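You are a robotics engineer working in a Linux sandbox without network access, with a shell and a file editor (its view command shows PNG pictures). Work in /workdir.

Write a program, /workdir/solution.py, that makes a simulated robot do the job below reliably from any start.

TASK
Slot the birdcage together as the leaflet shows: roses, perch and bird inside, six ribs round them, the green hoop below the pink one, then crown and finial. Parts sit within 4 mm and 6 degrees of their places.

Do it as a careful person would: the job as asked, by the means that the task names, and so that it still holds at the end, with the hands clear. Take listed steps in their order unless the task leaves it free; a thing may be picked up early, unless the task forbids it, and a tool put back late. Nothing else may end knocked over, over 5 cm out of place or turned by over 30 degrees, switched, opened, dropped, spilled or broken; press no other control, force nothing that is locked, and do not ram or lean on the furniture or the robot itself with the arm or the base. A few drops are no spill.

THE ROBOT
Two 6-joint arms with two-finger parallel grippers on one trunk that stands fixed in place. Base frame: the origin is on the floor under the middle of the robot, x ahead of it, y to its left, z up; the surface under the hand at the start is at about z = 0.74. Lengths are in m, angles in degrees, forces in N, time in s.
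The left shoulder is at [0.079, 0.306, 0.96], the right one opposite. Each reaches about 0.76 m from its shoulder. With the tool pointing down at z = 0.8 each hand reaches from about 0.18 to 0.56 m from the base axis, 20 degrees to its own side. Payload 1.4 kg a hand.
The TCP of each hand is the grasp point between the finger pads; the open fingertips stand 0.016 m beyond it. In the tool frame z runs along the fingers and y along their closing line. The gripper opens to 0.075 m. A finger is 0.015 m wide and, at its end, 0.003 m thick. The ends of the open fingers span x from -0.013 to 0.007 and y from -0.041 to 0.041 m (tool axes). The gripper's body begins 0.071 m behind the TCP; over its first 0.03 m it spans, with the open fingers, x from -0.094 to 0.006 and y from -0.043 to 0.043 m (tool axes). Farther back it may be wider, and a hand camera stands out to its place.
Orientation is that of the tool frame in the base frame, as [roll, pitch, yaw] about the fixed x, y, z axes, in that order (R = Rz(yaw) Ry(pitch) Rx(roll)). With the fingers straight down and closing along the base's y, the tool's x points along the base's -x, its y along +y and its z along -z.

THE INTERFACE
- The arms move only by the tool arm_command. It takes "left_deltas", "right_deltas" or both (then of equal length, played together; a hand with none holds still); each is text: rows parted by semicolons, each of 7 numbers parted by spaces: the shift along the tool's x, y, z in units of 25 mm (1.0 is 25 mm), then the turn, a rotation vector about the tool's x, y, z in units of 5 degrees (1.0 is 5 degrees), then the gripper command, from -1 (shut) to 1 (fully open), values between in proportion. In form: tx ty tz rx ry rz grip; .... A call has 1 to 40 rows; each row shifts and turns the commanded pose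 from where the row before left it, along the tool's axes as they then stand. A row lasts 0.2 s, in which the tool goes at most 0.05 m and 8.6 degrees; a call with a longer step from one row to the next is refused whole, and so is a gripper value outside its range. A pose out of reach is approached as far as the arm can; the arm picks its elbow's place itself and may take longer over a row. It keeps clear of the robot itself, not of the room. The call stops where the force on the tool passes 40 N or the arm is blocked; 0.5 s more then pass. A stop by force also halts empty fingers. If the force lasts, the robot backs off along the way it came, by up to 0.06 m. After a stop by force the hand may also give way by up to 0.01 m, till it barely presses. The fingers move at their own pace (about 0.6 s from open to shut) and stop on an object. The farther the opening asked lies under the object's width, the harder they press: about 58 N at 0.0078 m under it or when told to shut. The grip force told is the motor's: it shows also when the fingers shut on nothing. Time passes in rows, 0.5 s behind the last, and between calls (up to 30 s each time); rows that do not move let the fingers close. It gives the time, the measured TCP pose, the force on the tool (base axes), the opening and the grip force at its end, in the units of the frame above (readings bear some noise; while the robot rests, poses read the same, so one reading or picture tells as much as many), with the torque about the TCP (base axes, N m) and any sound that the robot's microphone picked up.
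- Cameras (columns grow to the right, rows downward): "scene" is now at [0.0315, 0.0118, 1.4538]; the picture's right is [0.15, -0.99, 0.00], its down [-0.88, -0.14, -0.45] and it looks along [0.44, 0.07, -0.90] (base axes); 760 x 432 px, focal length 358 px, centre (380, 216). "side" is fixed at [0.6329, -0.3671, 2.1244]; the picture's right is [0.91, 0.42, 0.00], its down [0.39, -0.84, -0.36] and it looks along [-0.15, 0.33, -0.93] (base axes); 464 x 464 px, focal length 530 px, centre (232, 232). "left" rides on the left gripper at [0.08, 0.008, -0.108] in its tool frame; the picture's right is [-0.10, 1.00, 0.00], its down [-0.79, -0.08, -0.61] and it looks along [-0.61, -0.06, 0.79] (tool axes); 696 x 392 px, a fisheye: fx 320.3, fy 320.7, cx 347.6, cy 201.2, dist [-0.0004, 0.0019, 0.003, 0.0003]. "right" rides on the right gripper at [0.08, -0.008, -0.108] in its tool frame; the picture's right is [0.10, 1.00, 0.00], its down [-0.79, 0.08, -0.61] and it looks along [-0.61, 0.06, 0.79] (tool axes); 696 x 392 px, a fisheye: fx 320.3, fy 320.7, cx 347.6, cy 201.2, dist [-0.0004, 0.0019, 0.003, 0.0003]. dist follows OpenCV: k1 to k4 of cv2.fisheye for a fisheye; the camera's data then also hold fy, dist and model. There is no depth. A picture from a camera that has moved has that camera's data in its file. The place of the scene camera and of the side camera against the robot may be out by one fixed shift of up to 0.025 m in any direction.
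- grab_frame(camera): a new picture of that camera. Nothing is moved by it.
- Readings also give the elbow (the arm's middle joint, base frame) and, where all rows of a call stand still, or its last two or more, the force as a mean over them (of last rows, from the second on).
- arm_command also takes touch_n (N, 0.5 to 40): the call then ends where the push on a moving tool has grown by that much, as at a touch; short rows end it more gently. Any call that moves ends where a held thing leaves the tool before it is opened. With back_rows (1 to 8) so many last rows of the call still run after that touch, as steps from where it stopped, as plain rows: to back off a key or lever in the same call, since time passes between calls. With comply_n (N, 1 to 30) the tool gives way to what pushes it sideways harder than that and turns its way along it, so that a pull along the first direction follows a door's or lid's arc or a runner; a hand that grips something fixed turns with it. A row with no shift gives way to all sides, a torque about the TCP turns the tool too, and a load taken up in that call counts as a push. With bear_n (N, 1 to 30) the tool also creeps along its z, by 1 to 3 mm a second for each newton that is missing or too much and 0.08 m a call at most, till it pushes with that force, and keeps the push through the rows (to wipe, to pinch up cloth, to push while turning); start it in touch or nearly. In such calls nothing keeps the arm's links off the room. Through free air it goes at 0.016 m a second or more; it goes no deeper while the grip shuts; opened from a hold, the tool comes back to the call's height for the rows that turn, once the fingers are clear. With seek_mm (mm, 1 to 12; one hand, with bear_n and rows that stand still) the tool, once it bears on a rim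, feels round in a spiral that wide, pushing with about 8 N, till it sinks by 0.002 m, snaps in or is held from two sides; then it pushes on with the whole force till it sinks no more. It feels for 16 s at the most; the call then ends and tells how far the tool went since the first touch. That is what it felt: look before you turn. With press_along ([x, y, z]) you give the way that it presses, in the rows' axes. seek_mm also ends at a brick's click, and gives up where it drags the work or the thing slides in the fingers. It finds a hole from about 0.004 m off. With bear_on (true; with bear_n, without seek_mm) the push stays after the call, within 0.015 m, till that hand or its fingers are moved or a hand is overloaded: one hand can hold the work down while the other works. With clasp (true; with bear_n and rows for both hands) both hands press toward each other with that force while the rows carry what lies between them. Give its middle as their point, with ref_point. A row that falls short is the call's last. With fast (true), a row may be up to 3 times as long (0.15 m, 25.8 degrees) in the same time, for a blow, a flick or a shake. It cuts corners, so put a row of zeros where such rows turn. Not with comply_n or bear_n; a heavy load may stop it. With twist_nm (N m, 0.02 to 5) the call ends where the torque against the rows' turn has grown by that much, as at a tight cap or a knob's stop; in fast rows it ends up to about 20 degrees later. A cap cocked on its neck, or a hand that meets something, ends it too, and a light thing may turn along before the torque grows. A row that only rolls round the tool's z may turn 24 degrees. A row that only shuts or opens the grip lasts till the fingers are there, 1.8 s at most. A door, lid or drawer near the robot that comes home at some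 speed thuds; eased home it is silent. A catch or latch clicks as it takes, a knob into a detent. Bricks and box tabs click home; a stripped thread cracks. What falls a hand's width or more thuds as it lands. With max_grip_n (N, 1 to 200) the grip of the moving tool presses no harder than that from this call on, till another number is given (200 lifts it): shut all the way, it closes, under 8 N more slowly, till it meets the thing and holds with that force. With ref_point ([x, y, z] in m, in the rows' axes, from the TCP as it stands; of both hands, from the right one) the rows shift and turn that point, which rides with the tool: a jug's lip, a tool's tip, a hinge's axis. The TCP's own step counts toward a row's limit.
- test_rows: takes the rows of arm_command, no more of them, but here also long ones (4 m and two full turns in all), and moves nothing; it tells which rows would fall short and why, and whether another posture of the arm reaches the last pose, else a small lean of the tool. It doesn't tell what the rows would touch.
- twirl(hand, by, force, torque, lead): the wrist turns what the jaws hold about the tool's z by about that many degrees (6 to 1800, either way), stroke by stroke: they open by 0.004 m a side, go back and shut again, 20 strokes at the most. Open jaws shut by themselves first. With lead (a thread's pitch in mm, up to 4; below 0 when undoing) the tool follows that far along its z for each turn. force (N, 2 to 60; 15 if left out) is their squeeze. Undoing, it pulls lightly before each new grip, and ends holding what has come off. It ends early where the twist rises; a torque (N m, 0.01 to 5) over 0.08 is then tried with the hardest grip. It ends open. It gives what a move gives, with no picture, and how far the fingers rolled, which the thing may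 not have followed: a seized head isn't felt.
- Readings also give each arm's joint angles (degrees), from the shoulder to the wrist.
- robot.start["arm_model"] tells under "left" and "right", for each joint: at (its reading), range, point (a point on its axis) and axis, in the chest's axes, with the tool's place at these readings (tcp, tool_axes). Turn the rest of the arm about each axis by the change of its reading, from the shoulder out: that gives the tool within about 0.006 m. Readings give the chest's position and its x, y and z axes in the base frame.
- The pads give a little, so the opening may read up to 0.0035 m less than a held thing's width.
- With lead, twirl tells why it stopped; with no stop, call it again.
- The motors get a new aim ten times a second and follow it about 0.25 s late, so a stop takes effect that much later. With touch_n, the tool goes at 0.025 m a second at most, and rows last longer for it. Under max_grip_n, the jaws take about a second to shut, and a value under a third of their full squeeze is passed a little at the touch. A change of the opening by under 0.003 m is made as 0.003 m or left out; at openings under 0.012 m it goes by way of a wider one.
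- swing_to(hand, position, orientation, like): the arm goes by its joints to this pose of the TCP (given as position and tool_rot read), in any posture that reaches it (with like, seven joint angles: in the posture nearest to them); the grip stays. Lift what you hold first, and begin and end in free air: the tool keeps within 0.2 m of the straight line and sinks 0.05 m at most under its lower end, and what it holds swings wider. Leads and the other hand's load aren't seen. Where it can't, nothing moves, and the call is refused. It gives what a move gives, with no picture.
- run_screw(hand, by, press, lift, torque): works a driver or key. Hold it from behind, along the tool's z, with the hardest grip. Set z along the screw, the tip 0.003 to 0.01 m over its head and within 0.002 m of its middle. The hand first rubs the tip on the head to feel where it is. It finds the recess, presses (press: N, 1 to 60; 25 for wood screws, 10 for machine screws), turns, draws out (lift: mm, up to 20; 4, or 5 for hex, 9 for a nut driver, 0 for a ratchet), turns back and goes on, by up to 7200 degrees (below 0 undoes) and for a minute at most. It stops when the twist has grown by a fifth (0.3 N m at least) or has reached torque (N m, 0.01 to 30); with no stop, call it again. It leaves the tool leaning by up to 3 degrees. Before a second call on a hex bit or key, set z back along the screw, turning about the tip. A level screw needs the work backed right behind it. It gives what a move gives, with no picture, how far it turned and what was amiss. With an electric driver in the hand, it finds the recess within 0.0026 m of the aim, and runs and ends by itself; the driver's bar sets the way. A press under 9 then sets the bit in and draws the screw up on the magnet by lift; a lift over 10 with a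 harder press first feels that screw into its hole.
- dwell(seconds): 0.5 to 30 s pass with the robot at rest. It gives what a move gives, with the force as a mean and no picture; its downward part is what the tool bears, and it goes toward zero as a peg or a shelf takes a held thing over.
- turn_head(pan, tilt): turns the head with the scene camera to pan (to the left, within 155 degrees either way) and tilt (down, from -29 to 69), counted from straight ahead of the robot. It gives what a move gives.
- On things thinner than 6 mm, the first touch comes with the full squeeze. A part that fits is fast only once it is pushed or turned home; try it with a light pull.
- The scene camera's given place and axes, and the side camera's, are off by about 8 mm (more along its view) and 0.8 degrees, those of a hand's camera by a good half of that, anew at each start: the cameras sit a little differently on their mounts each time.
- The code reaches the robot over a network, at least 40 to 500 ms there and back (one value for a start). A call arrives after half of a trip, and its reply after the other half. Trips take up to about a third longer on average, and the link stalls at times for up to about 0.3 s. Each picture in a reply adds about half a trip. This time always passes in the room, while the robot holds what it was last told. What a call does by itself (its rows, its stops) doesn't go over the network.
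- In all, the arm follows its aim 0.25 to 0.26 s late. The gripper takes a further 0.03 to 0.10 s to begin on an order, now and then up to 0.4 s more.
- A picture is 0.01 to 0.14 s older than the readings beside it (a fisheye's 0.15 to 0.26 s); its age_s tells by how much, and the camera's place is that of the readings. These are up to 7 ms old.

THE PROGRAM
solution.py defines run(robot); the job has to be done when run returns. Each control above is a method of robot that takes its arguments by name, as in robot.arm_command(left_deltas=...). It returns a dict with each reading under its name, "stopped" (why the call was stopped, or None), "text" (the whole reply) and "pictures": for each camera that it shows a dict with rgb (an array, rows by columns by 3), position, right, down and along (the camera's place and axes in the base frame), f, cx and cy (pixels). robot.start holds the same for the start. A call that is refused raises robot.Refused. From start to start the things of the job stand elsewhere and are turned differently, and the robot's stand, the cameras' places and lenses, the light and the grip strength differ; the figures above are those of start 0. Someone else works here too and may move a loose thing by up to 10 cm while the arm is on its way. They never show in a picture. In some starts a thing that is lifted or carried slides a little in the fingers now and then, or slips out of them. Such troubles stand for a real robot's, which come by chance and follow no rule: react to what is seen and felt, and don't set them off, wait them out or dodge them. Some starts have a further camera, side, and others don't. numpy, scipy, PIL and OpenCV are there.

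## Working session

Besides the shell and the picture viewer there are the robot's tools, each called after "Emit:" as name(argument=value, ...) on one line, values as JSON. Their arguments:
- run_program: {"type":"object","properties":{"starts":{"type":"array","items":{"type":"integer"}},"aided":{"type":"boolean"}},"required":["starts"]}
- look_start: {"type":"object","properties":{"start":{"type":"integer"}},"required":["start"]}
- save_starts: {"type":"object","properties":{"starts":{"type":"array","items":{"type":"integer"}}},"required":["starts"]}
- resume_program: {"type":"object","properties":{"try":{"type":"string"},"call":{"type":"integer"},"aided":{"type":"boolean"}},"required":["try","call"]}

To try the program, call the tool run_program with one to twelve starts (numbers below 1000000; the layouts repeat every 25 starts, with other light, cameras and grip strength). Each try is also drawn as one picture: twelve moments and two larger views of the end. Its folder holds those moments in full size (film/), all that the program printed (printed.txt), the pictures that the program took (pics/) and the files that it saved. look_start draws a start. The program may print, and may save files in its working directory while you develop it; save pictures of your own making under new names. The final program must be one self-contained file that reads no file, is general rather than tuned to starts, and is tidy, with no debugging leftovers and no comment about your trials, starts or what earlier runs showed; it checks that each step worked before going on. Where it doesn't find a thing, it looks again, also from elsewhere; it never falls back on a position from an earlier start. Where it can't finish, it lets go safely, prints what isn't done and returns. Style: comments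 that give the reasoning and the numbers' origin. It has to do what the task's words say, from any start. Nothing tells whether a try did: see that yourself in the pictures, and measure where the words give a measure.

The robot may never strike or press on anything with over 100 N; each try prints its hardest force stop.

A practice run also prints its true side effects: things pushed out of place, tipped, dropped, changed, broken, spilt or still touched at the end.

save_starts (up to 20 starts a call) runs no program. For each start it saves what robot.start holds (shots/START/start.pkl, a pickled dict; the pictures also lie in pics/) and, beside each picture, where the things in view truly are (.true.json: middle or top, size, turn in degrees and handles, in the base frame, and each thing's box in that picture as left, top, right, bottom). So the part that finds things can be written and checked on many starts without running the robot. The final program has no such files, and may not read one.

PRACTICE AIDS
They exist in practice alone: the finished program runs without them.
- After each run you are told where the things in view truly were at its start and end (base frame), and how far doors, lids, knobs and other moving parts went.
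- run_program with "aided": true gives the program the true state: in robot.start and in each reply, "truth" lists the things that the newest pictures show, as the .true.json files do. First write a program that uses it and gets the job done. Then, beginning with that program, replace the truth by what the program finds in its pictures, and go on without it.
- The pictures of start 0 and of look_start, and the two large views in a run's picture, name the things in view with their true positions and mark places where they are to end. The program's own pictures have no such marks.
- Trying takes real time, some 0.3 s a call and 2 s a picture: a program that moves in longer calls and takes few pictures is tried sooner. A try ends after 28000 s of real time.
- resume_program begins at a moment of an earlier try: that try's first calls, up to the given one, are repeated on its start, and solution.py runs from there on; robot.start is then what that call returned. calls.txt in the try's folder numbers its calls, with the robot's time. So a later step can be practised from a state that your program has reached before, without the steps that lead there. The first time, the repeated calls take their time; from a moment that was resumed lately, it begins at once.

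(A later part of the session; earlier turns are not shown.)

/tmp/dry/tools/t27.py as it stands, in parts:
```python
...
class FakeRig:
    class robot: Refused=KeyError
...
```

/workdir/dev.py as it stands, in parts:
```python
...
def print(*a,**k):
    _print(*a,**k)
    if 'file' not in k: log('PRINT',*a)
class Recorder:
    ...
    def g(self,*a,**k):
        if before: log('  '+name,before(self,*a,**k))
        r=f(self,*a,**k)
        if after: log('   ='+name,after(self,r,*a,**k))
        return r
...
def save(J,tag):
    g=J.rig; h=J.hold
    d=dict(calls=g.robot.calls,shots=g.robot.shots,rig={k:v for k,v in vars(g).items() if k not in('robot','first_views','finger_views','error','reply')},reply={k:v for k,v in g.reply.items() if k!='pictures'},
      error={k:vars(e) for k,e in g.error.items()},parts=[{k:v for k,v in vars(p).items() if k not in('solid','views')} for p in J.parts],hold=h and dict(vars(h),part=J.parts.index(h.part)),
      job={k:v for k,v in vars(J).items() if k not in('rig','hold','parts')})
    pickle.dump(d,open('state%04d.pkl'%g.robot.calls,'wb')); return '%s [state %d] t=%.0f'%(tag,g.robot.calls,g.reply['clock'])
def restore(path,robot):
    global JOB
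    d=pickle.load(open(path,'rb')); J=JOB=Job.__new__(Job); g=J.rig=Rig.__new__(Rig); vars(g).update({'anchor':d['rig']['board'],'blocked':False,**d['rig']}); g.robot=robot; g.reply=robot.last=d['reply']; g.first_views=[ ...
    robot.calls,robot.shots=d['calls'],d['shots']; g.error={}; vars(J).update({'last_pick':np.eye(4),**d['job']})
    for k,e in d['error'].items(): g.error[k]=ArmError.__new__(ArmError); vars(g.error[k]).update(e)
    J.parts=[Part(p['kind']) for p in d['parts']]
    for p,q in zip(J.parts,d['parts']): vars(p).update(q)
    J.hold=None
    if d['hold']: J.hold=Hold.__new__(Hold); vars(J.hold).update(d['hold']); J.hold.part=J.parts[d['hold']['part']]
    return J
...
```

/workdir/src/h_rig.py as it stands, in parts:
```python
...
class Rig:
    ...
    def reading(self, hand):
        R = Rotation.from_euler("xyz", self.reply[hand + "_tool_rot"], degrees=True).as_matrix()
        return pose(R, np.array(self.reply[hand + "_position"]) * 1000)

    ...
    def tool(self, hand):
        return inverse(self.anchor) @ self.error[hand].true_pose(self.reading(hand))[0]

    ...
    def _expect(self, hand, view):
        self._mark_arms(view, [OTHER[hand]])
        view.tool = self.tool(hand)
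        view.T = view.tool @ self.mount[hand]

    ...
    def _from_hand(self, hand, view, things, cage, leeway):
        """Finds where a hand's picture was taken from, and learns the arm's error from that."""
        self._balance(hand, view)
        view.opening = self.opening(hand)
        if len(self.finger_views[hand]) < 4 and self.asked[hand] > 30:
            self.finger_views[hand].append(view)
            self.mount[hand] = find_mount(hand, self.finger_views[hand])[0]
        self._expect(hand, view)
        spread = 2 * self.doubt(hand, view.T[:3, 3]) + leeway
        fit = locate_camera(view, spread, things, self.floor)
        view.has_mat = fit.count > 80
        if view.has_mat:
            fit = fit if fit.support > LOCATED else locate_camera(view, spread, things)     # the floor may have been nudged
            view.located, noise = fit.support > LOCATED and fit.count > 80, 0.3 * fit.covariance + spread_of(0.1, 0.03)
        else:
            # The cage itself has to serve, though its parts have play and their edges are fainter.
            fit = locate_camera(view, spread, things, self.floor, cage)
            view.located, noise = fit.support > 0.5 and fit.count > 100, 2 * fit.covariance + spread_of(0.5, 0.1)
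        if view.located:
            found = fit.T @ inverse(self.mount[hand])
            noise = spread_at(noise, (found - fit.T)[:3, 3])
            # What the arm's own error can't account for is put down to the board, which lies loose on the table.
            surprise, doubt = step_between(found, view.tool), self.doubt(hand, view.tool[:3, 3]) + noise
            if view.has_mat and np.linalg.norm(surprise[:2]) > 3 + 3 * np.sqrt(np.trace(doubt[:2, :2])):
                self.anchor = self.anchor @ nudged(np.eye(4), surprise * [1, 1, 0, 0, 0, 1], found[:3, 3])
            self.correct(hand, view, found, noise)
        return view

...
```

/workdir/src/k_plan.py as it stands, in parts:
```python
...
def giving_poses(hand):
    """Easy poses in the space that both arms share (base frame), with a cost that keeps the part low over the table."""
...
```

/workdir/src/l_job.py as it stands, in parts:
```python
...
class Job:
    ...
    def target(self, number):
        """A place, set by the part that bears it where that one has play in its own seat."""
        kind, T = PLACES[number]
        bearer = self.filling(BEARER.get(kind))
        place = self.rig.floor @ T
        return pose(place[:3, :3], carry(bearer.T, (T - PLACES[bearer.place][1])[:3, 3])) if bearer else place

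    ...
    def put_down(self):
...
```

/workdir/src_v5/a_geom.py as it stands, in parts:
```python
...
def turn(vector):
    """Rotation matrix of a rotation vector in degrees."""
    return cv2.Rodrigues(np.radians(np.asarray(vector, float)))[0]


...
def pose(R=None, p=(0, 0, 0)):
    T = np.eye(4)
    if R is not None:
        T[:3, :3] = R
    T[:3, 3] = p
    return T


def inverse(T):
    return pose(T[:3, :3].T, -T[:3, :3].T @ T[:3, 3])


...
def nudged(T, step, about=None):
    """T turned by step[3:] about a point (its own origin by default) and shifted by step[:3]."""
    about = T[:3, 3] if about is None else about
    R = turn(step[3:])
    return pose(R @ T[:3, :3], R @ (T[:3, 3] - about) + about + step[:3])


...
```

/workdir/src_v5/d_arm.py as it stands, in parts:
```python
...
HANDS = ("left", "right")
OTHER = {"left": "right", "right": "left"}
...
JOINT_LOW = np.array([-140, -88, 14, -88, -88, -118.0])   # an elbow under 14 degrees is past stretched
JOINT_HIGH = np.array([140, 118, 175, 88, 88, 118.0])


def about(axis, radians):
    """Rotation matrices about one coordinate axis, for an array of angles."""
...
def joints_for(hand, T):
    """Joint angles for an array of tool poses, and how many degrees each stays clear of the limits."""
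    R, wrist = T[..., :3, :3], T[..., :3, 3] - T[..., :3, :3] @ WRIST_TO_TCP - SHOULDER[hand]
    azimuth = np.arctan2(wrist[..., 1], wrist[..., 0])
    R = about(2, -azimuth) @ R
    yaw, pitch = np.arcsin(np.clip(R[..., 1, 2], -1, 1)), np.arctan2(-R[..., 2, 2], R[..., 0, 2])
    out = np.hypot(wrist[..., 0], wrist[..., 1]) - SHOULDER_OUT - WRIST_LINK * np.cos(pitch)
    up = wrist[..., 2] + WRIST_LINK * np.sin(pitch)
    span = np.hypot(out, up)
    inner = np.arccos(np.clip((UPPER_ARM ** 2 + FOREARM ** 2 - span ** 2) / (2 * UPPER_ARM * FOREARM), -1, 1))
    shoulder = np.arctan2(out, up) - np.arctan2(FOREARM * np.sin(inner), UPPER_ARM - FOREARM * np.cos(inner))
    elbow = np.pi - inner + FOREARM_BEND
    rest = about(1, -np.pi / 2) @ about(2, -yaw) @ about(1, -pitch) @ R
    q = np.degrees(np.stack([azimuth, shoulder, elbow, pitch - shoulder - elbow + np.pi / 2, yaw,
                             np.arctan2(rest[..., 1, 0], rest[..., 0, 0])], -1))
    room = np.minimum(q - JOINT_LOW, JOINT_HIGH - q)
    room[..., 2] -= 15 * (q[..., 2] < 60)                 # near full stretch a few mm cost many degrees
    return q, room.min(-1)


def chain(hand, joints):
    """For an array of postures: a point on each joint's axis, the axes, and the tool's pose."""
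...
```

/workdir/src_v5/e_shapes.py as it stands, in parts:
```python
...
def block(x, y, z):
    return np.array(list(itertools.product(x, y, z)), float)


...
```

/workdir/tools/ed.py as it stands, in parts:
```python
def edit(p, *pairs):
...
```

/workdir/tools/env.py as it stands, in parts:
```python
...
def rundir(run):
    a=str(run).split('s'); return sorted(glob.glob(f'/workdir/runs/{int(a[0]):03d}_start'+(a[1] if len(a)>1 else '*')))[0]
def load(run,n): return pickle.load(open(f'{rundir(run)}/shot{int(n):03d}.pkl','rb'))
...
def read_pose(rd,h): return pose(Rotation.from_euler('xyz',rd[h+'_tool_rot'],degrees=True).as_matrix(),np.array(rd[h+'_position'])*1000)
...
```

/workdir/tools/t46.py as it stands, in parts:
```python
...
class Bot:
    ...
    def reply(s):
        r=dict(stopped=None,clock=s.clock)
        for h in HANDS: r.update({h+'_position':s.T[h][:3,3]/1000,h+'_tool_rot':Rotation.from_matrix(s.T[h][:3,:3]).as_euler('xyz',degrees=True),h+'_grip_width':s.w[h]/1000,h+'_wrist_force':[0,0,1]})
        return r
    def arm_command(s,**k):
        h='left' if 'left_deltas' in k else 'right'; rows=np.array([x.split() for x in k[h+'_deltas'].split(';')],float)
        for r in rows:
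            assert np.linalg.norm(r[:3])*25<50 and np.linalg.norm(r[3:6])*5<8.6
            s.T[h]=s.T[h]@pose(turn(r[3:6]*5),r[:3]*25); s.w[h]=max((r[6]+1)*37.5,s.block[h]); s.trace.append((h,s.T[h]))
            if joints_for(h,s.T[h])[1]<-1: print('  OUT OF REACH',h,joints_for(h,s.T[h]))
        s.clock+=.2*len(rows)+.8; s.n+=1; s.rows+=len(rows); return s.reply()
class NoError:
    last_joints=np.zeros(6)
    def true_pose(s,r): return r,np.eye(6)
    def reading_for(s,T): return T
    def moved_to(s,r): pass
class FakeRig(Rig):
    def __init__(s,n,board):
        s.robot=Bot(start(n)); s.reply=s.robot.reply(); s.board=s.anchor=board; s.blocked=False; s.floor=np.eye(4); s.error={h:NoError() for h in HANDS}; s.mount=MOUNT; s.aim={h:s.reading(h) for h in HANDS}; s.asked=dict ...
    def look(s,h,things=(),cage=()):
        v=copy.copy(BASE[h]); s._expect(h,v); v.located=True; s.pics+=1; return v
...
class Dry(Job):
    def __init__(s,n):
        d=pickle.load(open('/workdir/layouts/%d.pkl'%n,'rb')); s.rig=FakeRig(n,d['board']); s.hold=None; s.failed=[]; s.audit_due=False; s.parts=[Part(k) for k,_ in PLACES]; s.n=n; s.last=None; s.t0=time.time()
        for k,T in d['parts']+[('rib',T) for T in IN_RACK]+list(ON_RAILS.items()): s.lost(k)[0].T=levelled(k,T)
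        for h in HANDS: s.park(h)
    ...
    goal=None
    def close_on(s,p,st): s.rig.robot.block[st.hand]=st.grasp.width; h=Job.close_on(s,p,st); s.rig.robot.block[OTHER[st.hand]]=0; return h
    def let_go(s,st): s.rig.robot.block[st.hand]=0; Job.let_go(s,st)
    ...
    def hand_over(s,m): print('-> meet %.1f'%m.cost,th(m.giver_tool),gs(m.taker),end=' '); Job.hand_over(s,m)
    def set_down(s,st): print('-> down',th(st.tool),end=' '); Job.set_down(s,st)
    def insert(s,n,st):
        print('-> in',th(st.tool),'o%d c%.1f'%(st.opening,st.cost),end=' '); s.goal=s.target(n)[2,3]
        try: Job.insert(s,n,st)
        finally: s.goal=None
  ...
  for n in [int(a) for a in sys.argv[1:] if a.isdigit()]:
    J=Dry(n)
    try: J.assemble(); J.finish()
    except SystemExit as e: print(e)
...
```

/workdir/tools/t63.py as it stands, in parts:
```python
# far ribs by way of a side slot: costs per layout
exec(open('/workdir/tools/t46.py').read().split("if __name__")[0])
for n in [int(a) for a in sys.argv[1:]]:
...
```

```bash
cd /workdir && export OMP_NUM_THREADS=1 OPENBLAS_NUM_THREADS=1 && cat > /tmp/q2.py <<'E'
exec(open('/workdir/tools/env.py').read())
np.set_printoptions(precision=1)
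for run_ in '18s60 18s57 18s63 18s79 18s65 18s59 18s62 18s51'.split():
  out={h:[] for h in HANDS}; last={}
  for f in sorted(glob.glob(rundir(run_)+'/shot*.pkl'))[::2]:
    d=pickle.load(open(f,'rb'))
    for k,h in enumerate(HANDS):
        q=joints_for(h,read_pose(d['read'],h))[0]
        if h in last and np.abs(q-last[h]).max()<8: continue
        last[h]=q; out[h].append(np.r_[q,joints_for(h,d['board']@d['screens'][k][1])[0]-q])
  for h in HANDS:
    a=np.array(out[h]); dq=a[:,6:]; print(run_,h[0],len(a),'mean',dq.mean(0),'sd',dq.std(0),'max',np.abs(dq).max(0),'| q min',a[:,:6].min(0).round(),'max',a[:,:6].max(0).round())
E
python /tmp/q2.py
```

```text
18s60 l 45 mean [-1.3 -6.6  9.9 -9.7  4.1 -5.8] sd [1.3 2.  3.5 2.9 0.6 1.4] max [ 2.9 13.2 19.  17.3  5.2  8.9] | q min [-52.  -1.  29. -51. -59. -83.] max [ 21.  76. 148.  84.  73.  84.]
18s60 r 53 mean [ 0.6  1.3 -1.1 -0.6 -0.8  0.1] sd [0.5 0.8 1.3 0.9 0.4 0.8] max [2.  4.3 5.6 2.6 1.8 2.1] | q min [-27.  -6.  54. -80. -58. -90.] max [ 70.  65. 161.  76.  61.  76.]
18s57 l 37 mean [ 0.9  1.8 -2.4  3.8 -2.3  5. ] sd [0.8 0.7 1.1 1.4 0.5 1. ] max [2.2 2.7 4.5 7.5 3.4 7.7] | q min [-59.  -9.  55. -35. -57. -38.] max [ 19.  50. 142.  72.  24.  71.]
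18s57 r 50 mean [-0.7 -0.7 -0.2  2.1  0.1 -0.9] sd [0.4 0.7 0.6 0.6 0.5 0.4] max [1.6 2.6 2.3 3.3 1.2 2. ] | q min [-39. -14.  52. -56. -52. -83.] max [ 68.  56. 155.  73.  50. 109.]
18s63 l 34 mean [-0.5  1.  -2.   3.1  1.6  1. ] sd [0.6 0.5 1.  0.9 0.2 0.5] max [1.7 2.8 5.8 5.2 1.9 2.1] | q min [-57.  -7.  47. -42. -52. -59.] max [ 20.  55. 145.  73.  26.  60.]
18s63 r 45 mean [-0.4 -0.3 -0.3  1.5  0.4 -0.8] sd [0.2 0.3 0.2 0.3 0.3 0.3] max [0.7 1.  0.8 2.2 1.2 1.3] | q min [-35. -12.  43. -55. -47. -95.] max [ 61.  58. 156.  77.  53. 107.]
18s79 l 33 mean [ 0.3 -1.5  2.5 -2.4 -0.3  0.6] sd [0.4 0.6 1.  0.7 0.5 0.4] max [1.5 3.  5.2 4.  1.3 1.4] | q min [-54.  -4.  37. -35. -61. -76.] max [ 18.  67. 134.  78.  69.  78.]
18s79 r 40 mean [-0.2 -0.1  0.5 -0.6  0.9 -1.6] sd [0.2 0.3 0.7 0.7 0.3 0.2] max [0.6 0.8 2.4 2.6 1.7 2.3] | q min [-23.  -6.  35. -34. -56. -79.] max [ 59.  76. 142.  75.  74.  40.]
18s65 l 46 mean [ 0.1 -2.5  3.2 -3.   0.   2.4] sd [0.7 0.9 2.2 1.3 0.5 0.5] max [ 1.6  6.8 12.1  7.5  1.1  3.7] | q min [ -57.  -14.   27.  -61.  -57. -100.] max [ 18.  65. 143.  76.  49.  80.]
18s65 r 44 mean [ 0.3  2.5 -3.9  4.3 -1.2  0.5] sd [0.8 0.9 1.7 1.2 0.3 1.1] max [2.2 5.5 9.2 6.9 1.6 3.6] | q min [-34.  -7.  45. -60. -44. -84.] max [ 54.  66. 141.  72.  63.  99.]
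18s59 l 55 mean [ 0.6 -1.   1.1 -0.5 -1.7  2.9] sd [0.4 0.6 0.5 0.4 0.4 0.3] max [1.3 2.3 2.4 1.3 2.5 3.5] | q min [-66.  -8.  44. -56. -49. -64.] max [ 19.  53. 147.  81.  40.  98.]
18s59 r 59 mean [-0.1  0.6 -1.   1.4 -0.2 -1.4] sd [0.4 0.3 0.6 0.5 0.3 0.4] max [0.9 1.4 2.6 2.8 1.  2.3] | q min [-35. -37.  54. -55. -53. -95.] max [ 68.  61. 162.  81.  60. 108.]
18s62 l 45 mean [-0.4  2.4 -4.4  7.2  2.2 -1.6] sd [1.6 1.1 1.9 1.5 0.6 1.6] max [ 3.7  5.8 11.3 11.   3.   4.8] | q min [-67. -35.  51. -65. -57. -96.] max [ 22.  52. 144.  71.  51.  80.]
18s62 r 54 mean [-1.3 -0.9 -1.   3.4  0.5  2.3] sd [0.6 1.  1.7 1.4 0.7 0.6] max [3.1 2.8 4.2 5.8 2.2 3.4] | q min [ -40.  -14.   51.  -68.  -36. -103.] max [ 71.  57. 156.  72.  46. 104.]
18s51 l 15 mean [-0.4  1.5 -2.9  4.3  1.6  0.3] sd [0.9 1.3 2.4 2.  0.6 1.3] max [1.7 4.5 9.1 8.1 3.4 2.4] | q min [-52.  -7.  52. -79. -69. -68.] max [ 20.  57. 151.  72.  38.  86.]
18s51 r 22 mean [-0.1 -1.4  1.1  0.1 -0.1 -0.3] sd [0.4 0.7 1.1 1.2 0.7 0.5] max [0.9 2.2 3.3 2.7 1.4 1.3] | q min [-19.  -5.  58. -62. -20. -92.] max [ 60.  59. 135.  74.  56.  95.]
```

```bash
cd /workdir && export OMP_NUM_THREADS=1 OPENBLAS_NUM_THREADS=1 && cat > /tmp/e5.py <<'E'
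exec(open('/workdir/tools/ed.py').read())
edit('src/d_arm.py',
('''JOINT_HIGH = np.array([140, 118, 175, 88, 88, 118.0])
''','''JOINT_HIGH = np.array([140, 118, 175, 88, 88, 118.0])
# The true angles less their readings, up to 10 degrees, as learnt from pictures. The robot's limits go by the readings.
MISREAD = {hand: np.zeros(6) for hand in HANDS}
'''),
('''    room = np.minimum(q - JOINT_LOW, JOINT_HIGH - q)
''','''    room = np.minimum(q - JOINT_LOW - np.maximum(MISREAD[hand], 0), JOINT_HIGH + np.minimum(MISREAD[hand], 0) - q)
'''))
edit('src/h_rig.py',
('''        self._expect(hand, view)

    def send(''','''        misread = joints_for(hand, self.board @ found)[0] - joints_for(hand, self.reading(hand))[0]
        MISREAD[hand] += (misread - MISREAD[hand]) / min(len(self.error[hand].sights), 12)      # a running mean
        self._expect(hand, view)

    def send('''))
edit('dev.py',
("d=dict(calls=g.robot.calls,","d=dict(misread=MISREAD,calls=g.robot.calls,"),
("    robot.calls,robot.shots=d['calls'],d['shots'];","    MISREAD.update(d.get('misread',{})); robot.calls,robot.shots=d['calls'],d['shots'];"))
edit('tools/t46.py',
("""            s.T[h]=s.T[h]@pose(turn(r[3:6]*5),r[:3]*25); s.w[h]=max((r[6]+1)*37.5,s.block[h]); s.trace.append((h,s.T[h]))
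            if joints_for(h,s.T[h])[1]<-1: print('  OUT OF REACH',h,joints_for(h,s.T[h]))
""","""            T=s.T[h]@pose(turn(r[3:6]*5),r[:3]*25); q=joints_for(h,T)[0]
            if min((q-JOINT_LOW).min(),(JOINT_HIGH-q).min())<0: print('[OUT OF REACH',h,q.round(),']',end=' '); s.clock+=2; return dict(s.reply(),**{'out of reach':'short'})
            s.T[h]=T; s.w[h]=max((r[6]+1)*37.5,s.block[h]); s.trace.append((h,s.T[h]))
"""),
(("class NoError:","class FakeRig"),'''class NoError:
    last_joints=np.zeros(6)
    def __init__(s,h,dq): s.h,s.dq=h,dq
    def true_pose(s,r): return chain(s.h,joints_for(s.h,r)[0]+s.dq)[2],np.eye(6)
    def reading_for(s,T): return chain(s.h,joints_for(s.h,T)[0]-s.dq)[2]
    def moved_to(s,r): pass
'''),
("s.error={h:NoError() for h in HANDS}","s.error={h:NoError(h,DICE.normal(0,[.7,1,1,1.5,1.7,2.5])+DICE.normal(0,3.5)*np.array([0,-.65,1,-1.1,0,0])) for h in HANDS}; MISREAD.update({h:s.error[h].dq+DICE.normal(0,.8,6) for h in HANDS}); giving_poses.cache_clear(); print(n,{h:e.dq.round() for h,e in s.error.items()})"),
("s.rig=FakeRig(n,d['board']); s.hold=None;","s.rig=FakeRig(n,nudged(d['board'],np.r_[DICE.normal(0,3,3),0,0,DICE.normal(0,.6)])); s.hold=None; s.last_pick=None;"),
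("h=Job.close_on(s,p,st); s.rig.robot.block[OTHER[st.hand]]=0; return h","h=Job.close_on(s,p,st); s.rig.robot.block[OTHER[st.hand]]=0; k=.4 if p.solid.radius>50 else 1; h.P=nudged(h.P,DICE.normal(0,[1,.3,1,1*k,2.5*k,1*k]),Z*7); return h"),
("    J=Dry(n)\n","    DICE=np.random.default_rng(n); J=Dry(n%25)\n"),
("    def set_down(s,st):","    def put_down(s): print('[PUT DOWN]',end=' '); Job.put_down(s)\n    def set_down(s,st):"),
("s.goal=s.target(n)[2,3]","s.goal=(st.tool@inverse(st.grasp.G))[2,3]"),
)
E
python /tmp/e5.py && mkdir -p dry && (python tools/t46.py 1 9 12 19 > dry/a.txt 2>&1 & python tools/t46.py 3 18 20 0 > dry/b.txt 2>&1; wait); cat dry/a.txt dry/b.txt | cut -c1-260
```

```text
1 {'left': array([ 1.,  0., -0.,  1.,  1.,  1.]), 'right': array([ 0., -0., -1.,  0.,  1.,  0.])}

1 rose t3/1s: PICK r r w27 @[-2,0,16] 40/45/r-6 o45 c1.2 -> in 42/78/r-7 o45 c1.6 
1 rose t29/6s: PICK r r w27 @[-2,0,16] 40/105/r-6 o45 c1.4 -> in 37/-45/r-6 o45 c1.8 
1 rose t56/9s: PICK r r w27 @[2,0,17] 19/179/r3 o45 c2.3 -> down 19/-31/r3 PICK r r w27 @[-2,0,16] 11/149/r2 o45 c2.0 -> in 52/59/r-8 o45 c1.6 
1 perch t107/18s: PICK p l w14 @[-4,0,22] 17/-32/r-2 o24 c6.2 -> down 6/-120/r-1 PICK p r w16 @[3,0,49] 31/60/r-5 o34 c2.8 -> in 60/-44/r9 o34 c4.0 
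1 bird t155/27s: PICK b r w34 @[-3,5,8] 15/142/r0 o52 c4.3 -> meet 9.9 75/101/r-5 l w53 @[0,-2,21] 67/-104/r-8 o71 c4.4 -> in 45/13/r-7 o71 c1.1 
1 rib t214/38s: PICK r r w4 @[1,0,70] 45/0/r-7 o22 c1.1 -> in 43/90/r-7 o22 c7.0 PICK r l w4 @[1,0,96] 75/-90/r-10 o22 c1.2 -> in 75/30/r-10 o22 c4.8 [RRT 3 127 0s] 
1 rib t277/48s: PICK r r w4 @[1,0,45] 60/0/r-9 o22 c1.1 [RRT 3 119 2s] -> in 61/90/r-9 o22 c10.3 PICK r r w14 @[1,-1,73] 60/0/r-9 o32 c2.6 -> in 59/60/r-9 o32 c1.5 
1 rib t343/62s: PICK r r w4 @[1,0,45] 60/0/r-9 o22 c1.2 -> in 59/90/r-9 o22 c1.1 [RRT 4 139 1s] 
1 rib t376/71s: PICK r r w4 @[-2,0,71] 75/0/r-10 o22 c1.4 [RRT 3 156 1s] -> in 75/30/r-10 o22 c4.2 
1 rib t409/79s: PICK r l w4 @[1,0,70] 45/0/r-7 o22 c1.1 -> in 44/-30/r-7 o22 c1.2 
1 rib t437/84s: PICK r l w4 @[1,0,70] 45/0/r-7 o22 c0.9 -> in 48/-90/r-7 o22 c1.1 
1 green  t460/87s: PICK g r w14 @[-95,0,5] 40/0/r-6 o32 c2.5 -> in 40/0/r-6 o32 c1.3 
1 pink h t492/92s: PICK p r w14 @[-89,0,5] 35/0/r-6 o32 c2.2 -> in 35/-1/r-6 o32 c1.0 
1 crown t515/96s: PICK c r w55 @[-3,0,12] 30/-75/r-5 o73 c3.1 -> in 30/33/r-5 o73 c1.5 
1 finial t544/100s: PICK f r w16 @[-2,0,14] 30/120/r-5 o34 c1.7 -> in 31/16/r-5 o34 c2.1 
1 DONE 15/15 clock 577 calls 252 rows 1880 pics 190 cpu 105
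9 {'left': array([ 1.,  4., -7.,  8., -1., -2.]), 'right': array([ 1., -3.,  7., -4.,  0., -2.])}

9 rose t3/0s: PICK r l w27 @[-2,0,16] 50/-135/r-8 o45 c2.0 -> in 46/-1/r-7 o45 c2.1 
9 rose t32/4s: PICK r r w27 @[-1,0,18] 20/-165/r3 o45 c1.4 -> in 20/106/r3 o45 c2.6 
9 rose t64/9s: PICK r l w27 @[-1,0,18] 20/165/r3 o45 c1.3 -> in 22/31/r4 o45 c3.0 
9 perch t94/13s: PICK p r w16 @[4,0,47] 19/-172/r3 o34 c3.1 [RRT 3 79 0s] -> down 20/126/r3 PICK p r w16 @[-1,0,45] 25/-20/r3 o34 c2.3 -> in 60/59/r-9 o34 c1.1 
9 bird t149/27s: PICK b l w53 @[0,4,19] 6/-105/r-1 o71 c3.4 -> meet 6.6 75/-40/r-5 r w22 @[1,0,14] 55/103/r6 o40 c2.1 -> in 15/112/r-3 o40 c2.1 
9 rib t204/37s: PICK r l w4 @[0,0,95] 15/0/r-3 o22 c1.4 -> in 15/-90/r-3 o22 c5.1 PICK r r w4 @[-6,0,115] 30/90/r-5 o22 c1.4 -> in 31/29/r-5 o22 c1.0 
9 rib t263/46s: PICK r l w4 @[-3,0,121] 30/0/r-5 o22 c1.5 -> in 30/-90/r-5 o22 c6.0 [RRT 4 55 0s] PICK r r w4 @[-5,0,95] 15/90/r-3 o22 c1.9 -> in 16/-29/r-3 o22 c2.0 [RRT 4 132 1s] 
9 rib t329/59s: PICK r r w4 @[1,0,45] 60/0/r-9 o22 c1.1 [RRT 3 43 0s] -> in 60/91/r-9 o22 c1.1 
9 rib t363/66s: PICK r r w4 @[1,0,45] 60/0/r-9 o22 c1.1 [RRT 4 154 1s] -> in 61/31/r-9 o22 c1.7 
9 rib t397/73s: PICK r l w4 @[1,0,70] 45/0/r-7 o22 c1.3 -> in 46/-29/r-7 o22 c1.1 
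9 rib t424/78s: PICK r l w4 @[1,0,70] 45/0/r-7 o22 c1.3 -> in 45/-91/r-7 o22 c1.1 
9 green  t448/82s: PICK g r w14 @[-96,0,8] 35/0/r-6 o32 c2.7 -> in 34/-1/r-6 o32 c3.2 
9 pink h t486/86s: PICK p r w14 @[-89,0,5] 30/0/r-5 o32 c2.1 -> in 30/0/r-5 o32 c1.1 
9 crown t511/91s: PICK c r w55 @[-3,0,12] 30/-90/r-5 o73 c3.1 -> in 32/31/r-5 o73 c1.4 
9 finial t544/95s: PICK f r w16 @[-2,0,16] 30/180/r5 o34 c1.2 -> in 30/-33/r5 o34 c3.5 [RRT 3 52 0s] 
9 DONE 15/15 clock 589 calls 244 rows 1973 pics 188 cpu 100
12 {'left': array([ 1., -1., -1., -2., -0.,  2.]), 'right': array([ 0., -4.,  3., -5.,  3.,  2.])}

12 rose t4/0s: PICK r r w27 @[-2,0,16] 40/75/r-6 o45 c1.2 -> in 40/-2/r-6 o45 c1.8 
12 rose t32/4s: PICK r l w27 @[-2,0,16] 40/-45/r-6 o45 c1.3 -> in 41/-42/r-7 o45 c1.8 
12 rose t59/9s: PICK r l w27 @[-2,0,16] 11/-179/r2 o45 c1.9 -> in 49/-74/r-8 o45 c1.7 
12 perch t85/13s: PICK p l w61 @[1,-3,20] 1/-17/r0 o75 c3.8 -> down 3/-17/r0 PICK p r w16 @[2,0,50] 41/43/r-7 o34 c3.1 [RRT 3 97 0s] -> in 47/-47/r7 o34 c2.6 
12 bird t138/21s: PICK b r w53 @[0,4,19] 15/-63/r-3 o71 c3.4 -> meet 7.7 55/40/r-4 l w22 @[-3,0,14] 69/-104/r6 o40 c1.8 -> in 29/-74/r-5 o40 c2.2 [RRT 4 136 1s] 
12 rib t202/31s: PICK r r w4 @[1,0,70] 45/0/r-7 o22 c1.1 [RRT 3 71 0s] -> in 46/90/r-7 o22 c5.6 PICK r r w4 @[-5,0,95] 15/-90/r-3 o22 c2.9 [RRT 3 211 1s] -> in 16/31/r-3 o22 c1.5 [RRT 3 142 0s] 
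12 rib t271/40s: PICK r r w4 @[1,0,70] 45/0/r-7 o22 c1.1 -> in 46/90/r-7 o22 c6.0 PICK r r w4 @[-5,0,95] 15/-90/r-3 o22 c2.9 [RRT 3 211 1s] -> in 16/-30/r-3 o22 c1.9 [RRT 3 76 1s] 
12 rib t339/51s: PICK r r w4 @[1,0,70] 45/0/r-7 o22 c1.1 [RRT 3 41 0s] -> in 43/90/r-7 o22 c1.3 [RRT 4 135 1s] 
12 rib t373/59s: PICK r r w4 @[1,0,70] 45/0/r-7 o22 c1.8 [RRT 3 185 1s] -> in 45/30/r-7 o22 c1.2 
12 rib t408/64s: PICK r l w4 @[1,0,70] 45/0/r-7 o22 c1.1 -> in 45/-29/r-7 o22 c1.1 
12 rib t437/68s: PICK r l w4 @[1,0,70] 45/0/r-7 o22 c1.0 -> in 45/-89/r-7 o22 c1.1 
12 green  t462/72s: PICK g r w14 @[-96,0,8] 35/0/r-6 o32 c2.7 -> in 35/-1/r-6 o32 c2.0 
12 pink h t495/76s: PICK p r w14 @[-89,0,5] 35/0/r-6 o32 c2.2 -> in 33/0/r-5 o32 c1.0 
12 crown t521/80s: PICK c r w55 @[-3,0,12] 30/-75/r-5 o73 c3.0 -> in 31/28/r-5 o73 c1.4 
12 finial t551/85s: PICK f r w16 @[-2,0,16] 30/135/r5 o34 c1.6 -> in 32/89/r5 o34 c3.7 
12 DONE 15/15 clock 585 calls 242 rows 1962 pics 186 cpu 90
19 {'left': array([ 0.,  0., -2.,  2.,  1.,  1.]), 'right': array([ 0.,  3., -4.,  7.,  1., -3.])}

19 rose t4/0s: PICK r r w27 @[-2,0,16] 40/60/r-6 o45 c1.3 -> in 40/58/r-6 o45 c1.7 
19 rose t30/5s: PICK r r w27 @[-2,0,16] 40/60/r-6 o45 c1.4 -> in 40/-15/r-6 o45 c2.2 
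19 rose t58/9s: PICK r l w27 @[-2,0,17] 20/-30/r-3 o45 c1.2 -> in 20/-44/r-3 o45 c2.0 
19 perch t86/13s: PICK p r w16 @[-4,0,47] 13/-164/r2 o34 c2.5 -> in 71/43/r-9 o34 c1.3 
19 bird t116/17s: PICK b r w53 @[0,4,19] 15/-47/r-3 o71 c3.4 -> meet 6.4 75/40/r-5 l w22 @[-3,0,14] 55/-99/r7 o40 c1.8 -> in 29/-69/r-5 o40 c1.8 
19 rib t175/27s: PICK r l w4 @[3,0,74] 75/0/r-10 o22 c1.8 -> meet 7.0 75/-80/r-10 r w4 @[-8,0,120] 46/100/r-7 o22 c3.1 -> in 45/31/r-7 o22 c2.1 [RRT 3 74 0s] 
19 rib t225/36s: PICK r r w4 @[3,0,74] 75/0/r-10 o22 c1.4 -> in 76/90/r-10 o22 c12.9 [RRT 4 137 1s] PICK r r w14 @[1,-1,73] 60/0/r-9 o32 c2.6 -> in 61/60/r-9 o32 c1.4 
19 rib t285/51s: PICK r l w4 @[1,0,70] 45/0/r-7 o22 c1.1 -> in 46/30/r-7 o22 c3.0 PICK r r w4 @[1,0,45] 60/30/r-9 o22 c1.0 -> in 60/90/r-9 o22 c1.0 
19 rib t344/59s: PICK r l w4 @[1,0,45] 60/0/r-9 o22 c1.1 -> in 58/30/r-9 o22 c1.0 
19 rib t373/62s: PICK r l w4 @[1,0,45] 60/0/r-9 o22 c1.1 -> in 61/-30/r-9 o22 c1.0 
19 rib t402/67s: PICK r l w4 @[1,0,70] 45/0/r-7 o22 c0.9 -> in 45/-90/r-7 o22 c1.2 
19 green  t426/70s: PICK g r w14 @[-95,0,4] 45/0/r-7 o32 c2.2 -> in 45/-1/r-7 o32 c1.0 
19 pink h t459/74s: PICK p r w14 @[-89,0,5] 35/0/r-6 o32 c2.2 -> in 34/0/r-6 o32 c1.0 
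19 crown t485/76s: PICK c r w55 @[-4,0,11] 40/-60/r-6 o73 c3.1 -> in 38/30/r-6 o73 c1.7 
19 finial t508/80s: PICK f l w16 @[-2,0,14] 40/-45/r-6 o34 c1.2 -> in 39/-16/r-6 o34 c1.8 
19 DONE 15/15 clock 547 calls 239 rows 1782 pics 186 cpu 85
3 {'left': array([-0., -1., -1., -1., -1.,  8.]), 'right': array([-0.,  0., -2., -1., -1.,  1.])}

3 rose t3/1s: PICK r r w27 @[-2,0,16] 40/45/r-6 o45 c1.2 -> in 40/31/r-6 o45 c1.7 
3 rose t32/5s: PICK r r w27 @[-2,0,16] 40/90/r-6 o45 c1.4 -> in 41/-33/r-7 o45 c2.9 
3 rose t63/9s: PICK r l w27 @[-2,0,16] 40/-90/r-6 o45 c1.4 -> in 44/-75/r-7 o45 c1.8 
3 perch t89/14s: PICK p r w14 @[4,0,25] 1/119/r0 o32 c2.6 -> down 16/-22/r0 PICK p r w16 @[2,0,50] 41/59/r-7 o34 c3.0 -> in 48/93/r7 o34 c2.9 
3 bird t138/24s: PICK b l w2 @[-22,6,16] 26/-54/r2 o20 c3.7 -> in 89/-5/r-4 o20 c7.7 PICK b r w22 @[-2,0,14] 45/80/r-7 o40 c1.5 [RRT None None 7s] [HALF] [RRT 4 132 3s] -> in 46/-41/r-7 o40 c6.4 PICK b l w23 @[6,0,18] 63/-9/r-8 o41 c2.3 -> in 66/-42/r-8 o41 c1
3 rib t239/54s: PICK r l w4 @[3,0,74] 75/0/r-10 o22 c1.8 -> meet 6.4 75/-80/r-10 r w4 @[-5,0,115] 46/100/r-7 o22 c2.3 -> in 46/30/r-7 o22 c1.7 
3 rib t283/62s: PICK r r w4 @[1,0,45] 60/0/r-9 o22 c1.1 -> in 59/90/r-9 o22 c10.3 [RRT 4 124 1s] PICK r r w14 @[1,-1,73] 60/0/r-9 o32 c2.6 -> in 60/60/r-9 o32 c1.4 
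3 rib t346/75s: PICK r r w4 @[1,0,45] 60/0/r-9 o22 c1.1 -> in 60/90/r-9 o22 c1.2 [RRT 4 134 1s] 
3 rib t379/83s: PICK r r w4 @[1,0,45] 60/0/r-9 o22 c1.7 [RRT 3 156 1s] -> in 58/31/r-8 o22 c0.9 
3 rib t412/90s: PICK r l w4 @[1,0,45] 60/0/r-9 o22 c1.1 -> in 61/-29/r-9 o22 c1.0 
3 rib t442/95s: PICK r l w4 @[1,0,45] 60/0/r-9 o22 c0.9 -> in 62/-90/r-9 o22 c1.4 
3 green  t467/99s: PICK g r w14 @[-97,0,7] 40/0/r-6 o32 c2.3 -> in 41/0/r-7 o32 c1.1 
3 pink h t493/103s: PICK p r w14 @[-89,0,5] 35/0/r-6 o32 c2.2 -> in 35/0/r-6 o32 c1.0 
3 crown t518/107s: PICK c r w55 @[-3,0,12] 30/60/r-5 o73 c2.8 -> in 36/31/r-6 o73 c1.3 
3 finial t541/110s: PICK f r w16 @[-3,0,17] 40/75/r-6 o34 c1.7 -> in 42/16/r-7 o34 c1.6 
3 DONE 15/15 clock 572 calls 251 rows 1861 pics 196 cpu 115
18 {'left': array([ 1.,  3., -4.,  4.,  3.,  7.]), 'right': array([ 1.,  2., -2.,  4.,  1.,  3.])}

18 rose t4/0s: PICK r r w27 @[-2,0,16] 40/90/r-6 o45 c1.2 -> in 42/31/r-7 o45 c1.8 
18 rose t32/5s: PICK r r w27 @[-2,0,16] 30/75/r-5 o45 c1.2 -> in 30/-32/r-5 o45 c1.8 
18 rose t61/10s: PICK r l w27 @[-2,0,16] 40/-135/r-6 o45 c1.4 -> in 35/-73/r-6 o45 c2.0 
18 perch t88/15s: PICK p l w14 @[-3,0,21] 32/-59/r-5 o20 c9.9 -> down 31/-114/r-5 PICK p l w16 @[-4,0,47] 21/66/r4 o34 c2.6 -> in 69/-46/r-9 o34 c1.1 
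18 bird t133/26s: PICK b r w53 @[0,5,20] 2/-179/r0 o71 c3.1 -> meet 7.7 75/21/r-5 l w22 @[-4,0,18] 47/-104/r6 o40 c1.8 -> in 30/-71/r-5 o40 c1.4 
18 rib t195/37s: PICK r r w4 @[1,0,45] 60/0/r-9 o22 c1.1 [RRT 3 77 0s] -> in 59/90/r-9 o22 c7.0 PICK r l w4 @[-4,0,115] 60/-90/r-9 o22 c1.3 [RRT 3 81 5s] -> in 60/30/r-9 o22 c3.9 [RRT 4 134 1s] 
18 rib t260/54s: PICK r r w4 @[1,0,45] 60/0/r-9 o22 c1.1 [RRT 3 85 1s] [RRT 3 128 1s] -> in 62/89/r-9 o22 c10.3 PICK r r w14 @[1,-1,73] 60/0/r-9 o32 c2.6 -> in 61/60/r-9 o32 c1.5 
18 rib t327/69s: PICK r r w4 @[-2,0,71] 75/0/r-10 o22 c1.3 -> in 75/90/r-10 o22 c2.6 [RRT 5 136 1s] 
18 rib t359/78s: PICK r l w4 @[1,0,45] 60/0/r-9 o22 c1.4 -> in 61/30/r-9 o22 c1.3 
18 rib t389/82s: PICK r l w4 @[1,0,70] 45/0/r-7 o22 c1.1 [RRT 3 97 1s] -> in 45/-30/r-7 o22 c1.1 
18 rib t420/88s: PICK r l w4 @[1,0,70] 45/0/r-7 o22 c0.9 -> in 45/-92/r-7 o22 c1.2 
18 green  t444/93s: PICK g r w14 @[-95,0,5] 40/0/r-6 o32 c2.5 -> in 40/0/r-6 o32 c1.2 
18 pink h t478/97s: PICK p r w14 @[-89,0,5] 35/0/r-6 o32 c2.2 -> in 35/1/r-6 o32 c1.0 
18 crown t503/101s: PICK c l w55 @[-5,0,10] 42/-118/r-7 o73 c4.4 [RRT 3 44 0s] -> in 47/-31/r-7 o73 c1.4 
18 finial t535/105s: PICK f r w16 @[-1,0,13] 50/75/r-8 o34 c1.1 -> in 50/59/r-8 o34 c1.8 
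18 DONE 15/15 clock 575 calls 243 rows 1905 pics 186 cpu 111
20 {'left': array([ 0., -0., -1., -1., -2.,  2.]), 'right': array([ 0., -1., -1., -2., -1.,  1.])}

20 rose t5/0s: PICK r r w27 @[-1,0,18] 10/180/r2 o45 c1.3 -> in 9/136/r1 o45 c2.7 
20 rose t30/4s: PICK r r w27 @[-1,0,18] 10/165/r2 o45 c1.4 -> in 9/-43/r2 o45 c2.5 
20 rose t60/8s: PICK r r w27 @[-1,0,18] 10/-165/r2 o45 c1.5 -> in 11/121/r2 o45 c2.4 
20 perch t84/11s: PICK p l w14 @[4,0,23] 29/-97/r5 o32 c5.2 -> down 31/-73/r5 PICK p l w16 @[-4,0,47] 21/83/r4 o34 c2.4 -> in 66/-46/r-9 o34 c1.1 
20 bird t138/20s: PICK b l w22 @[-4,0,18] 30/-70/r-5 o40 c1.8 -> in 24/-70/r-4 o40 c1.5 
20 rib t165/26s: PICK r l w4 @[0,0,95] 15/0/r-3 o22 c1.4 -> in 16/-91/r-3 o22 c5.3 [RRT 4 63 0s] PICK r r w4 @[-6,0,115] 30/90/r-5 o22 c1.4 -> in 30/28/r-5 o22 c1.0 
20 rib t227/34s: PICK r l w4 @[-3,0,121] 30/0/r-5 o22 c1.5 -> in 30/-90/r-5 o22 c6.0 [RRT 4 80 1s] PICK r r w4 @[-5,0,95] 15/90/r-3 o22 c1.9 -> in 16/-30/r-3 o22 c2.1 [RRT 4 108 1s] 
20 rib t291/44s: PICK r r w4 @[1,0,70] 45/0/r-7 o22 c1.1 [RRT 3 33 0s] -> in 46/90/r-7 o22 c1.0 
20 rib t325/49s: PICK r r w4 @[1,0,70] 45/0/r-7 o22 c1.1 -> in 47/30/r-7 o22 c1.1 
20 rib t357/55s: PICK r l w4 @[1,0,70] 45/0/r-7 o22 c1.1 -> in 45/-30/r-7 o22 c1.2 
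20 rib t384/60s: PICK r l w4 @[1,0,70] 45/0/r-7 o22 c1.0 -> in 44/-90/r-7 o22 c1.1 
20 green  t408/64s: PICK g r w14 @[-96,0,8] 35/0/r-6 o32 c2.9 -> in 35/1/r-6 o32 c2.3 
20 pink h t442/69s: PICK p r w14 @[-89,0,5] 30/0/r-5 o32 c2.1 -> in 28/1/r-5 o32 c1.2 
20 crown t476/73s: PICK c r w55 @[2,0,12] 20/180/r3 o73 c2.5 -> in 21/-29/r4 o73 c3.9 
20 finial t509/76s: PICK f r w16 @[-2,0,16] 30/180/r5 o34 c1.3 -> in 29/-30/r5 o34 c4.2 
20 DONE 15/15 clock 553 calls 236 rows 1824 pics 182 cpu 81
0 {'left': array([-0.,  2., -1.,  4., -1., -3.]), 'right': array([ 0., -2., -1., -1., -1., -1.])}

0 rose t4/0s: PICK r l w27 @[-2,0,16] 30/90/r-5 o45 c1.2 -> in 31/-29/r-5 o45 c1.9 
0 rose t32/5s: PICK r l w27 @[-2,0,17] 20/105/r-3 o45 c1.4 -> in 17/20/r-3 o45 c1.9 
0 rose t66/10s: PICK r l w27 @[-1,0,18] 10/180/r2 o45 c1.4 -> in 6/62/r1 o45 c2.2 
0 perch t93/14s: PICK p l w14 @[-3,0,22] 19/39/r-3 o32 c2.9 -> down 19/-55/r-3 PICK p r w16 @[-4,0,47] 21/129/r4 o34 c2.4 -> in 67/46/r-9 o34 c1.1 
0 bird t147/25s: PICK b r w53 @[0,5,24] 30/84/r-5 o71 c3.7 -> meet 6.1 55/100/r0 l w22 @[-4,0,18] 64/10/r7 o40 c1.8 [RRT 3 88 1s] -> in 30/-74/r-5 o40 c1.5 
0 rib t192/34s: PICK r l w4 @[0,0,95] 15/0/r-3 o22 c1.4 -> in 14/-92/r-2 o22 c5.2 PICK r r w4 @[-5,0,115] 45/90/r-7 o22 c1.3 -> in 45/30/r-7 o22 c1.6 [RRT 3 55 0s] 
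0 rib t248/43s: PICK r r w4 @[-10,0,117] 90/0/r-10 o22 c2.7 -> in 89/91/r-10 o22 c8.4 PICK r l w4 @[-5,0,95] 15/-90/r-3 o22 c1.5 -> in 15/-31/r-3 o22 c1.9 [RRT 3 54 0s] 
0 rib t308/51s: PICK r l w4 @[1,0,70] 45/0/r-7 o22 c1.1 -> in 46/29/r-7 o22 c2.8 PICK r r w4 @[1,0,45] 60/30/r-9 o22 c1.0 [RRT 3 100 1s] -> in 59/89/r-9 o22 c1.0 
0 rib t372/61s: PICK r l w4 @[1,0,70] 45/0/r-7 o22 c1.1 -> in 45/30/r-7 o22 c1.1 
0 rib t406/65s: PICK r l w4 @[1,0,70] 45/0/r-7 o22 c1.2 -> in 46/-30/r-7 o22 c1.1 
0 rib t437/69s: PICK r l w4 @[1,0,70] 45/0/r-7 o22 c1.1 -> in 45/-91/r-7 o22 c1.1 
0 green  t460/72s: PICK g l w14 @[-96,0,8] 35/0/r-6 o32 c2.1 -> in 34/-1/r-6 o32 c2.8 
0 pink h t497/76s: PICK p r w14 @[-89,0,5] 30/0/r-5 o32 c2.5 -> in 31/1/r-5 o32 c1.3 
0 crown t529/80s: PICK c l w55 @[-4,0,11] 40/-150/r-6 o65 c5.6 [RRT 3 51 0s] -> in 41/-29/r-7 o73 c1.5 
0 finial t564/84s: PICK f l w16 @[-2,0,16] 30/-165/r5 o34 c1.8 -> in 32/30/r5 o34 c4.4 
0 DONE 15/15 clock 609 calls 257 rows 2018 pics 196 cpu 87
```

```bash
cd /workdir && grep -n "w14\|w18 \|w12.5" runs/01[78]_start*/log.txt | grep -E "insert" | grep -v "@\[-[89]" | cut -c1-170; cat tools/t63.py
```

```text
runs/017_start31/log.txt:383: 1849   insert r w14 @[1, -3, 72] 74/60/r-10 open 32 c1.7
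runs/017_start31/log.txt:834: 4347   insert r w14 @[96, 0, 3] 70/0/r-9 open 32 c3.7
runs/017_start46/log.txt:916: 5046   insert r w14 @[1, -11, 73] 75/59/r-10 open 32 c1.8
runs/017_start49/log.txt:359: 1641   insert r w14 @[1, -11, 74] 74/60/r-10 open 32 c2.9
runs/017_start53/log.txt:462: 2303   insert r w14 @[1, -12, 73] 75/58/r-10 open 32 c2.9
runs/017_start53/log.txt:713: 3580   insert l w14 @[98, 0, 4] 65/0/r-9 open 32 c1.0
runs/018_start59/log.txt:386: 2411   insert r w14 @[2, -2, 73] 59/59/r-9 open 32 c1.4
runs/018_start59/log.txt:470: 3017   insert r w14 @[2, 0, 72] 70/64/r-9 open 32 c3.6
runs/018_start60/log.txt:431: 2668   insert r w14 @[2, 0, 73] 62/59/r-9 open 32 c1.5
runs/018_start60/log.txt:514: 3387   insert r w14 @[2, 2, 74] 75/65/r-10 open 32 c3.8
runs/018_start63/log.txt:397: 2581   insert r w14 @[2, 0, 71] 61/59/r-9 open 32 c1.4
runs/018_start65/log.txt:369: 2387   insert r w14 @[2, -1, 72] 61/59/r-9 open 32 c1.4
runs/018_start65/log.txt:647: 3924   insert l w14 @[98, 0, 4] 65/0/r-9 open 32 c1.0
runs/018_start79/log.txt:363: 2355   insert r w14 @[2, 0, 72] 59/59/r-9 open 32 c1.4
# far ribs by way of a side slot: costs per layout
exec(open('/workdir/tools/t46.py').read().split("if __name__")[0])
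for n in [int(a) for a in sys.argv[1:]]:
    J=Dry(n)
    for num in range(5):
        p=J.loose(PLACES[num][0])[0]; p.T,p.place=PLACES[num][1],num
    print('layout',n,J.rig.board[:2,3])
    for first,second in ((5,6),(6,5)):
        ribs=J.loose('rib'); p=ribs[-1]; T0=p.T
        for num in (first,second):
            if num==second: p.T,p.place=PLACES[first][1],first
            room=J.room(); pl=J.placings(num,room,GRASPS['rib']); out=[]
            for via in (7,10,8,9):
                on=direct_pick(either_hand(room,'rib',PLACES[via][1],FREE['rib'],[s.grasp for s in best_of_each(pl).values()]),pl)
                if on: out.append((on[0],'via %d: %.1f %s'%(SLOT_ANGLES[via-5],on[0],gs(on[1]))))
            print('  ',SLOT_ANGLES[num-5],'first ' if num==first else 'second','best placing',gs(pl[0]) if pl else None,'|',min(out)[1] if out else None)
        p.T,p.place=T0,None
```

```bash
cd /workdir && n=$(grep -n "insert r w14 @\[1" runs/018_start59/log.txt | head -1 | cut -d: -f1); sed -n "$n,+110p" runs/018_start59/log.txt | grep -v "shot" | cut -c7-170 | sed 's/  */ /g'
```

```text
sed: -e expression #1, char 1: unknown command: ','
```

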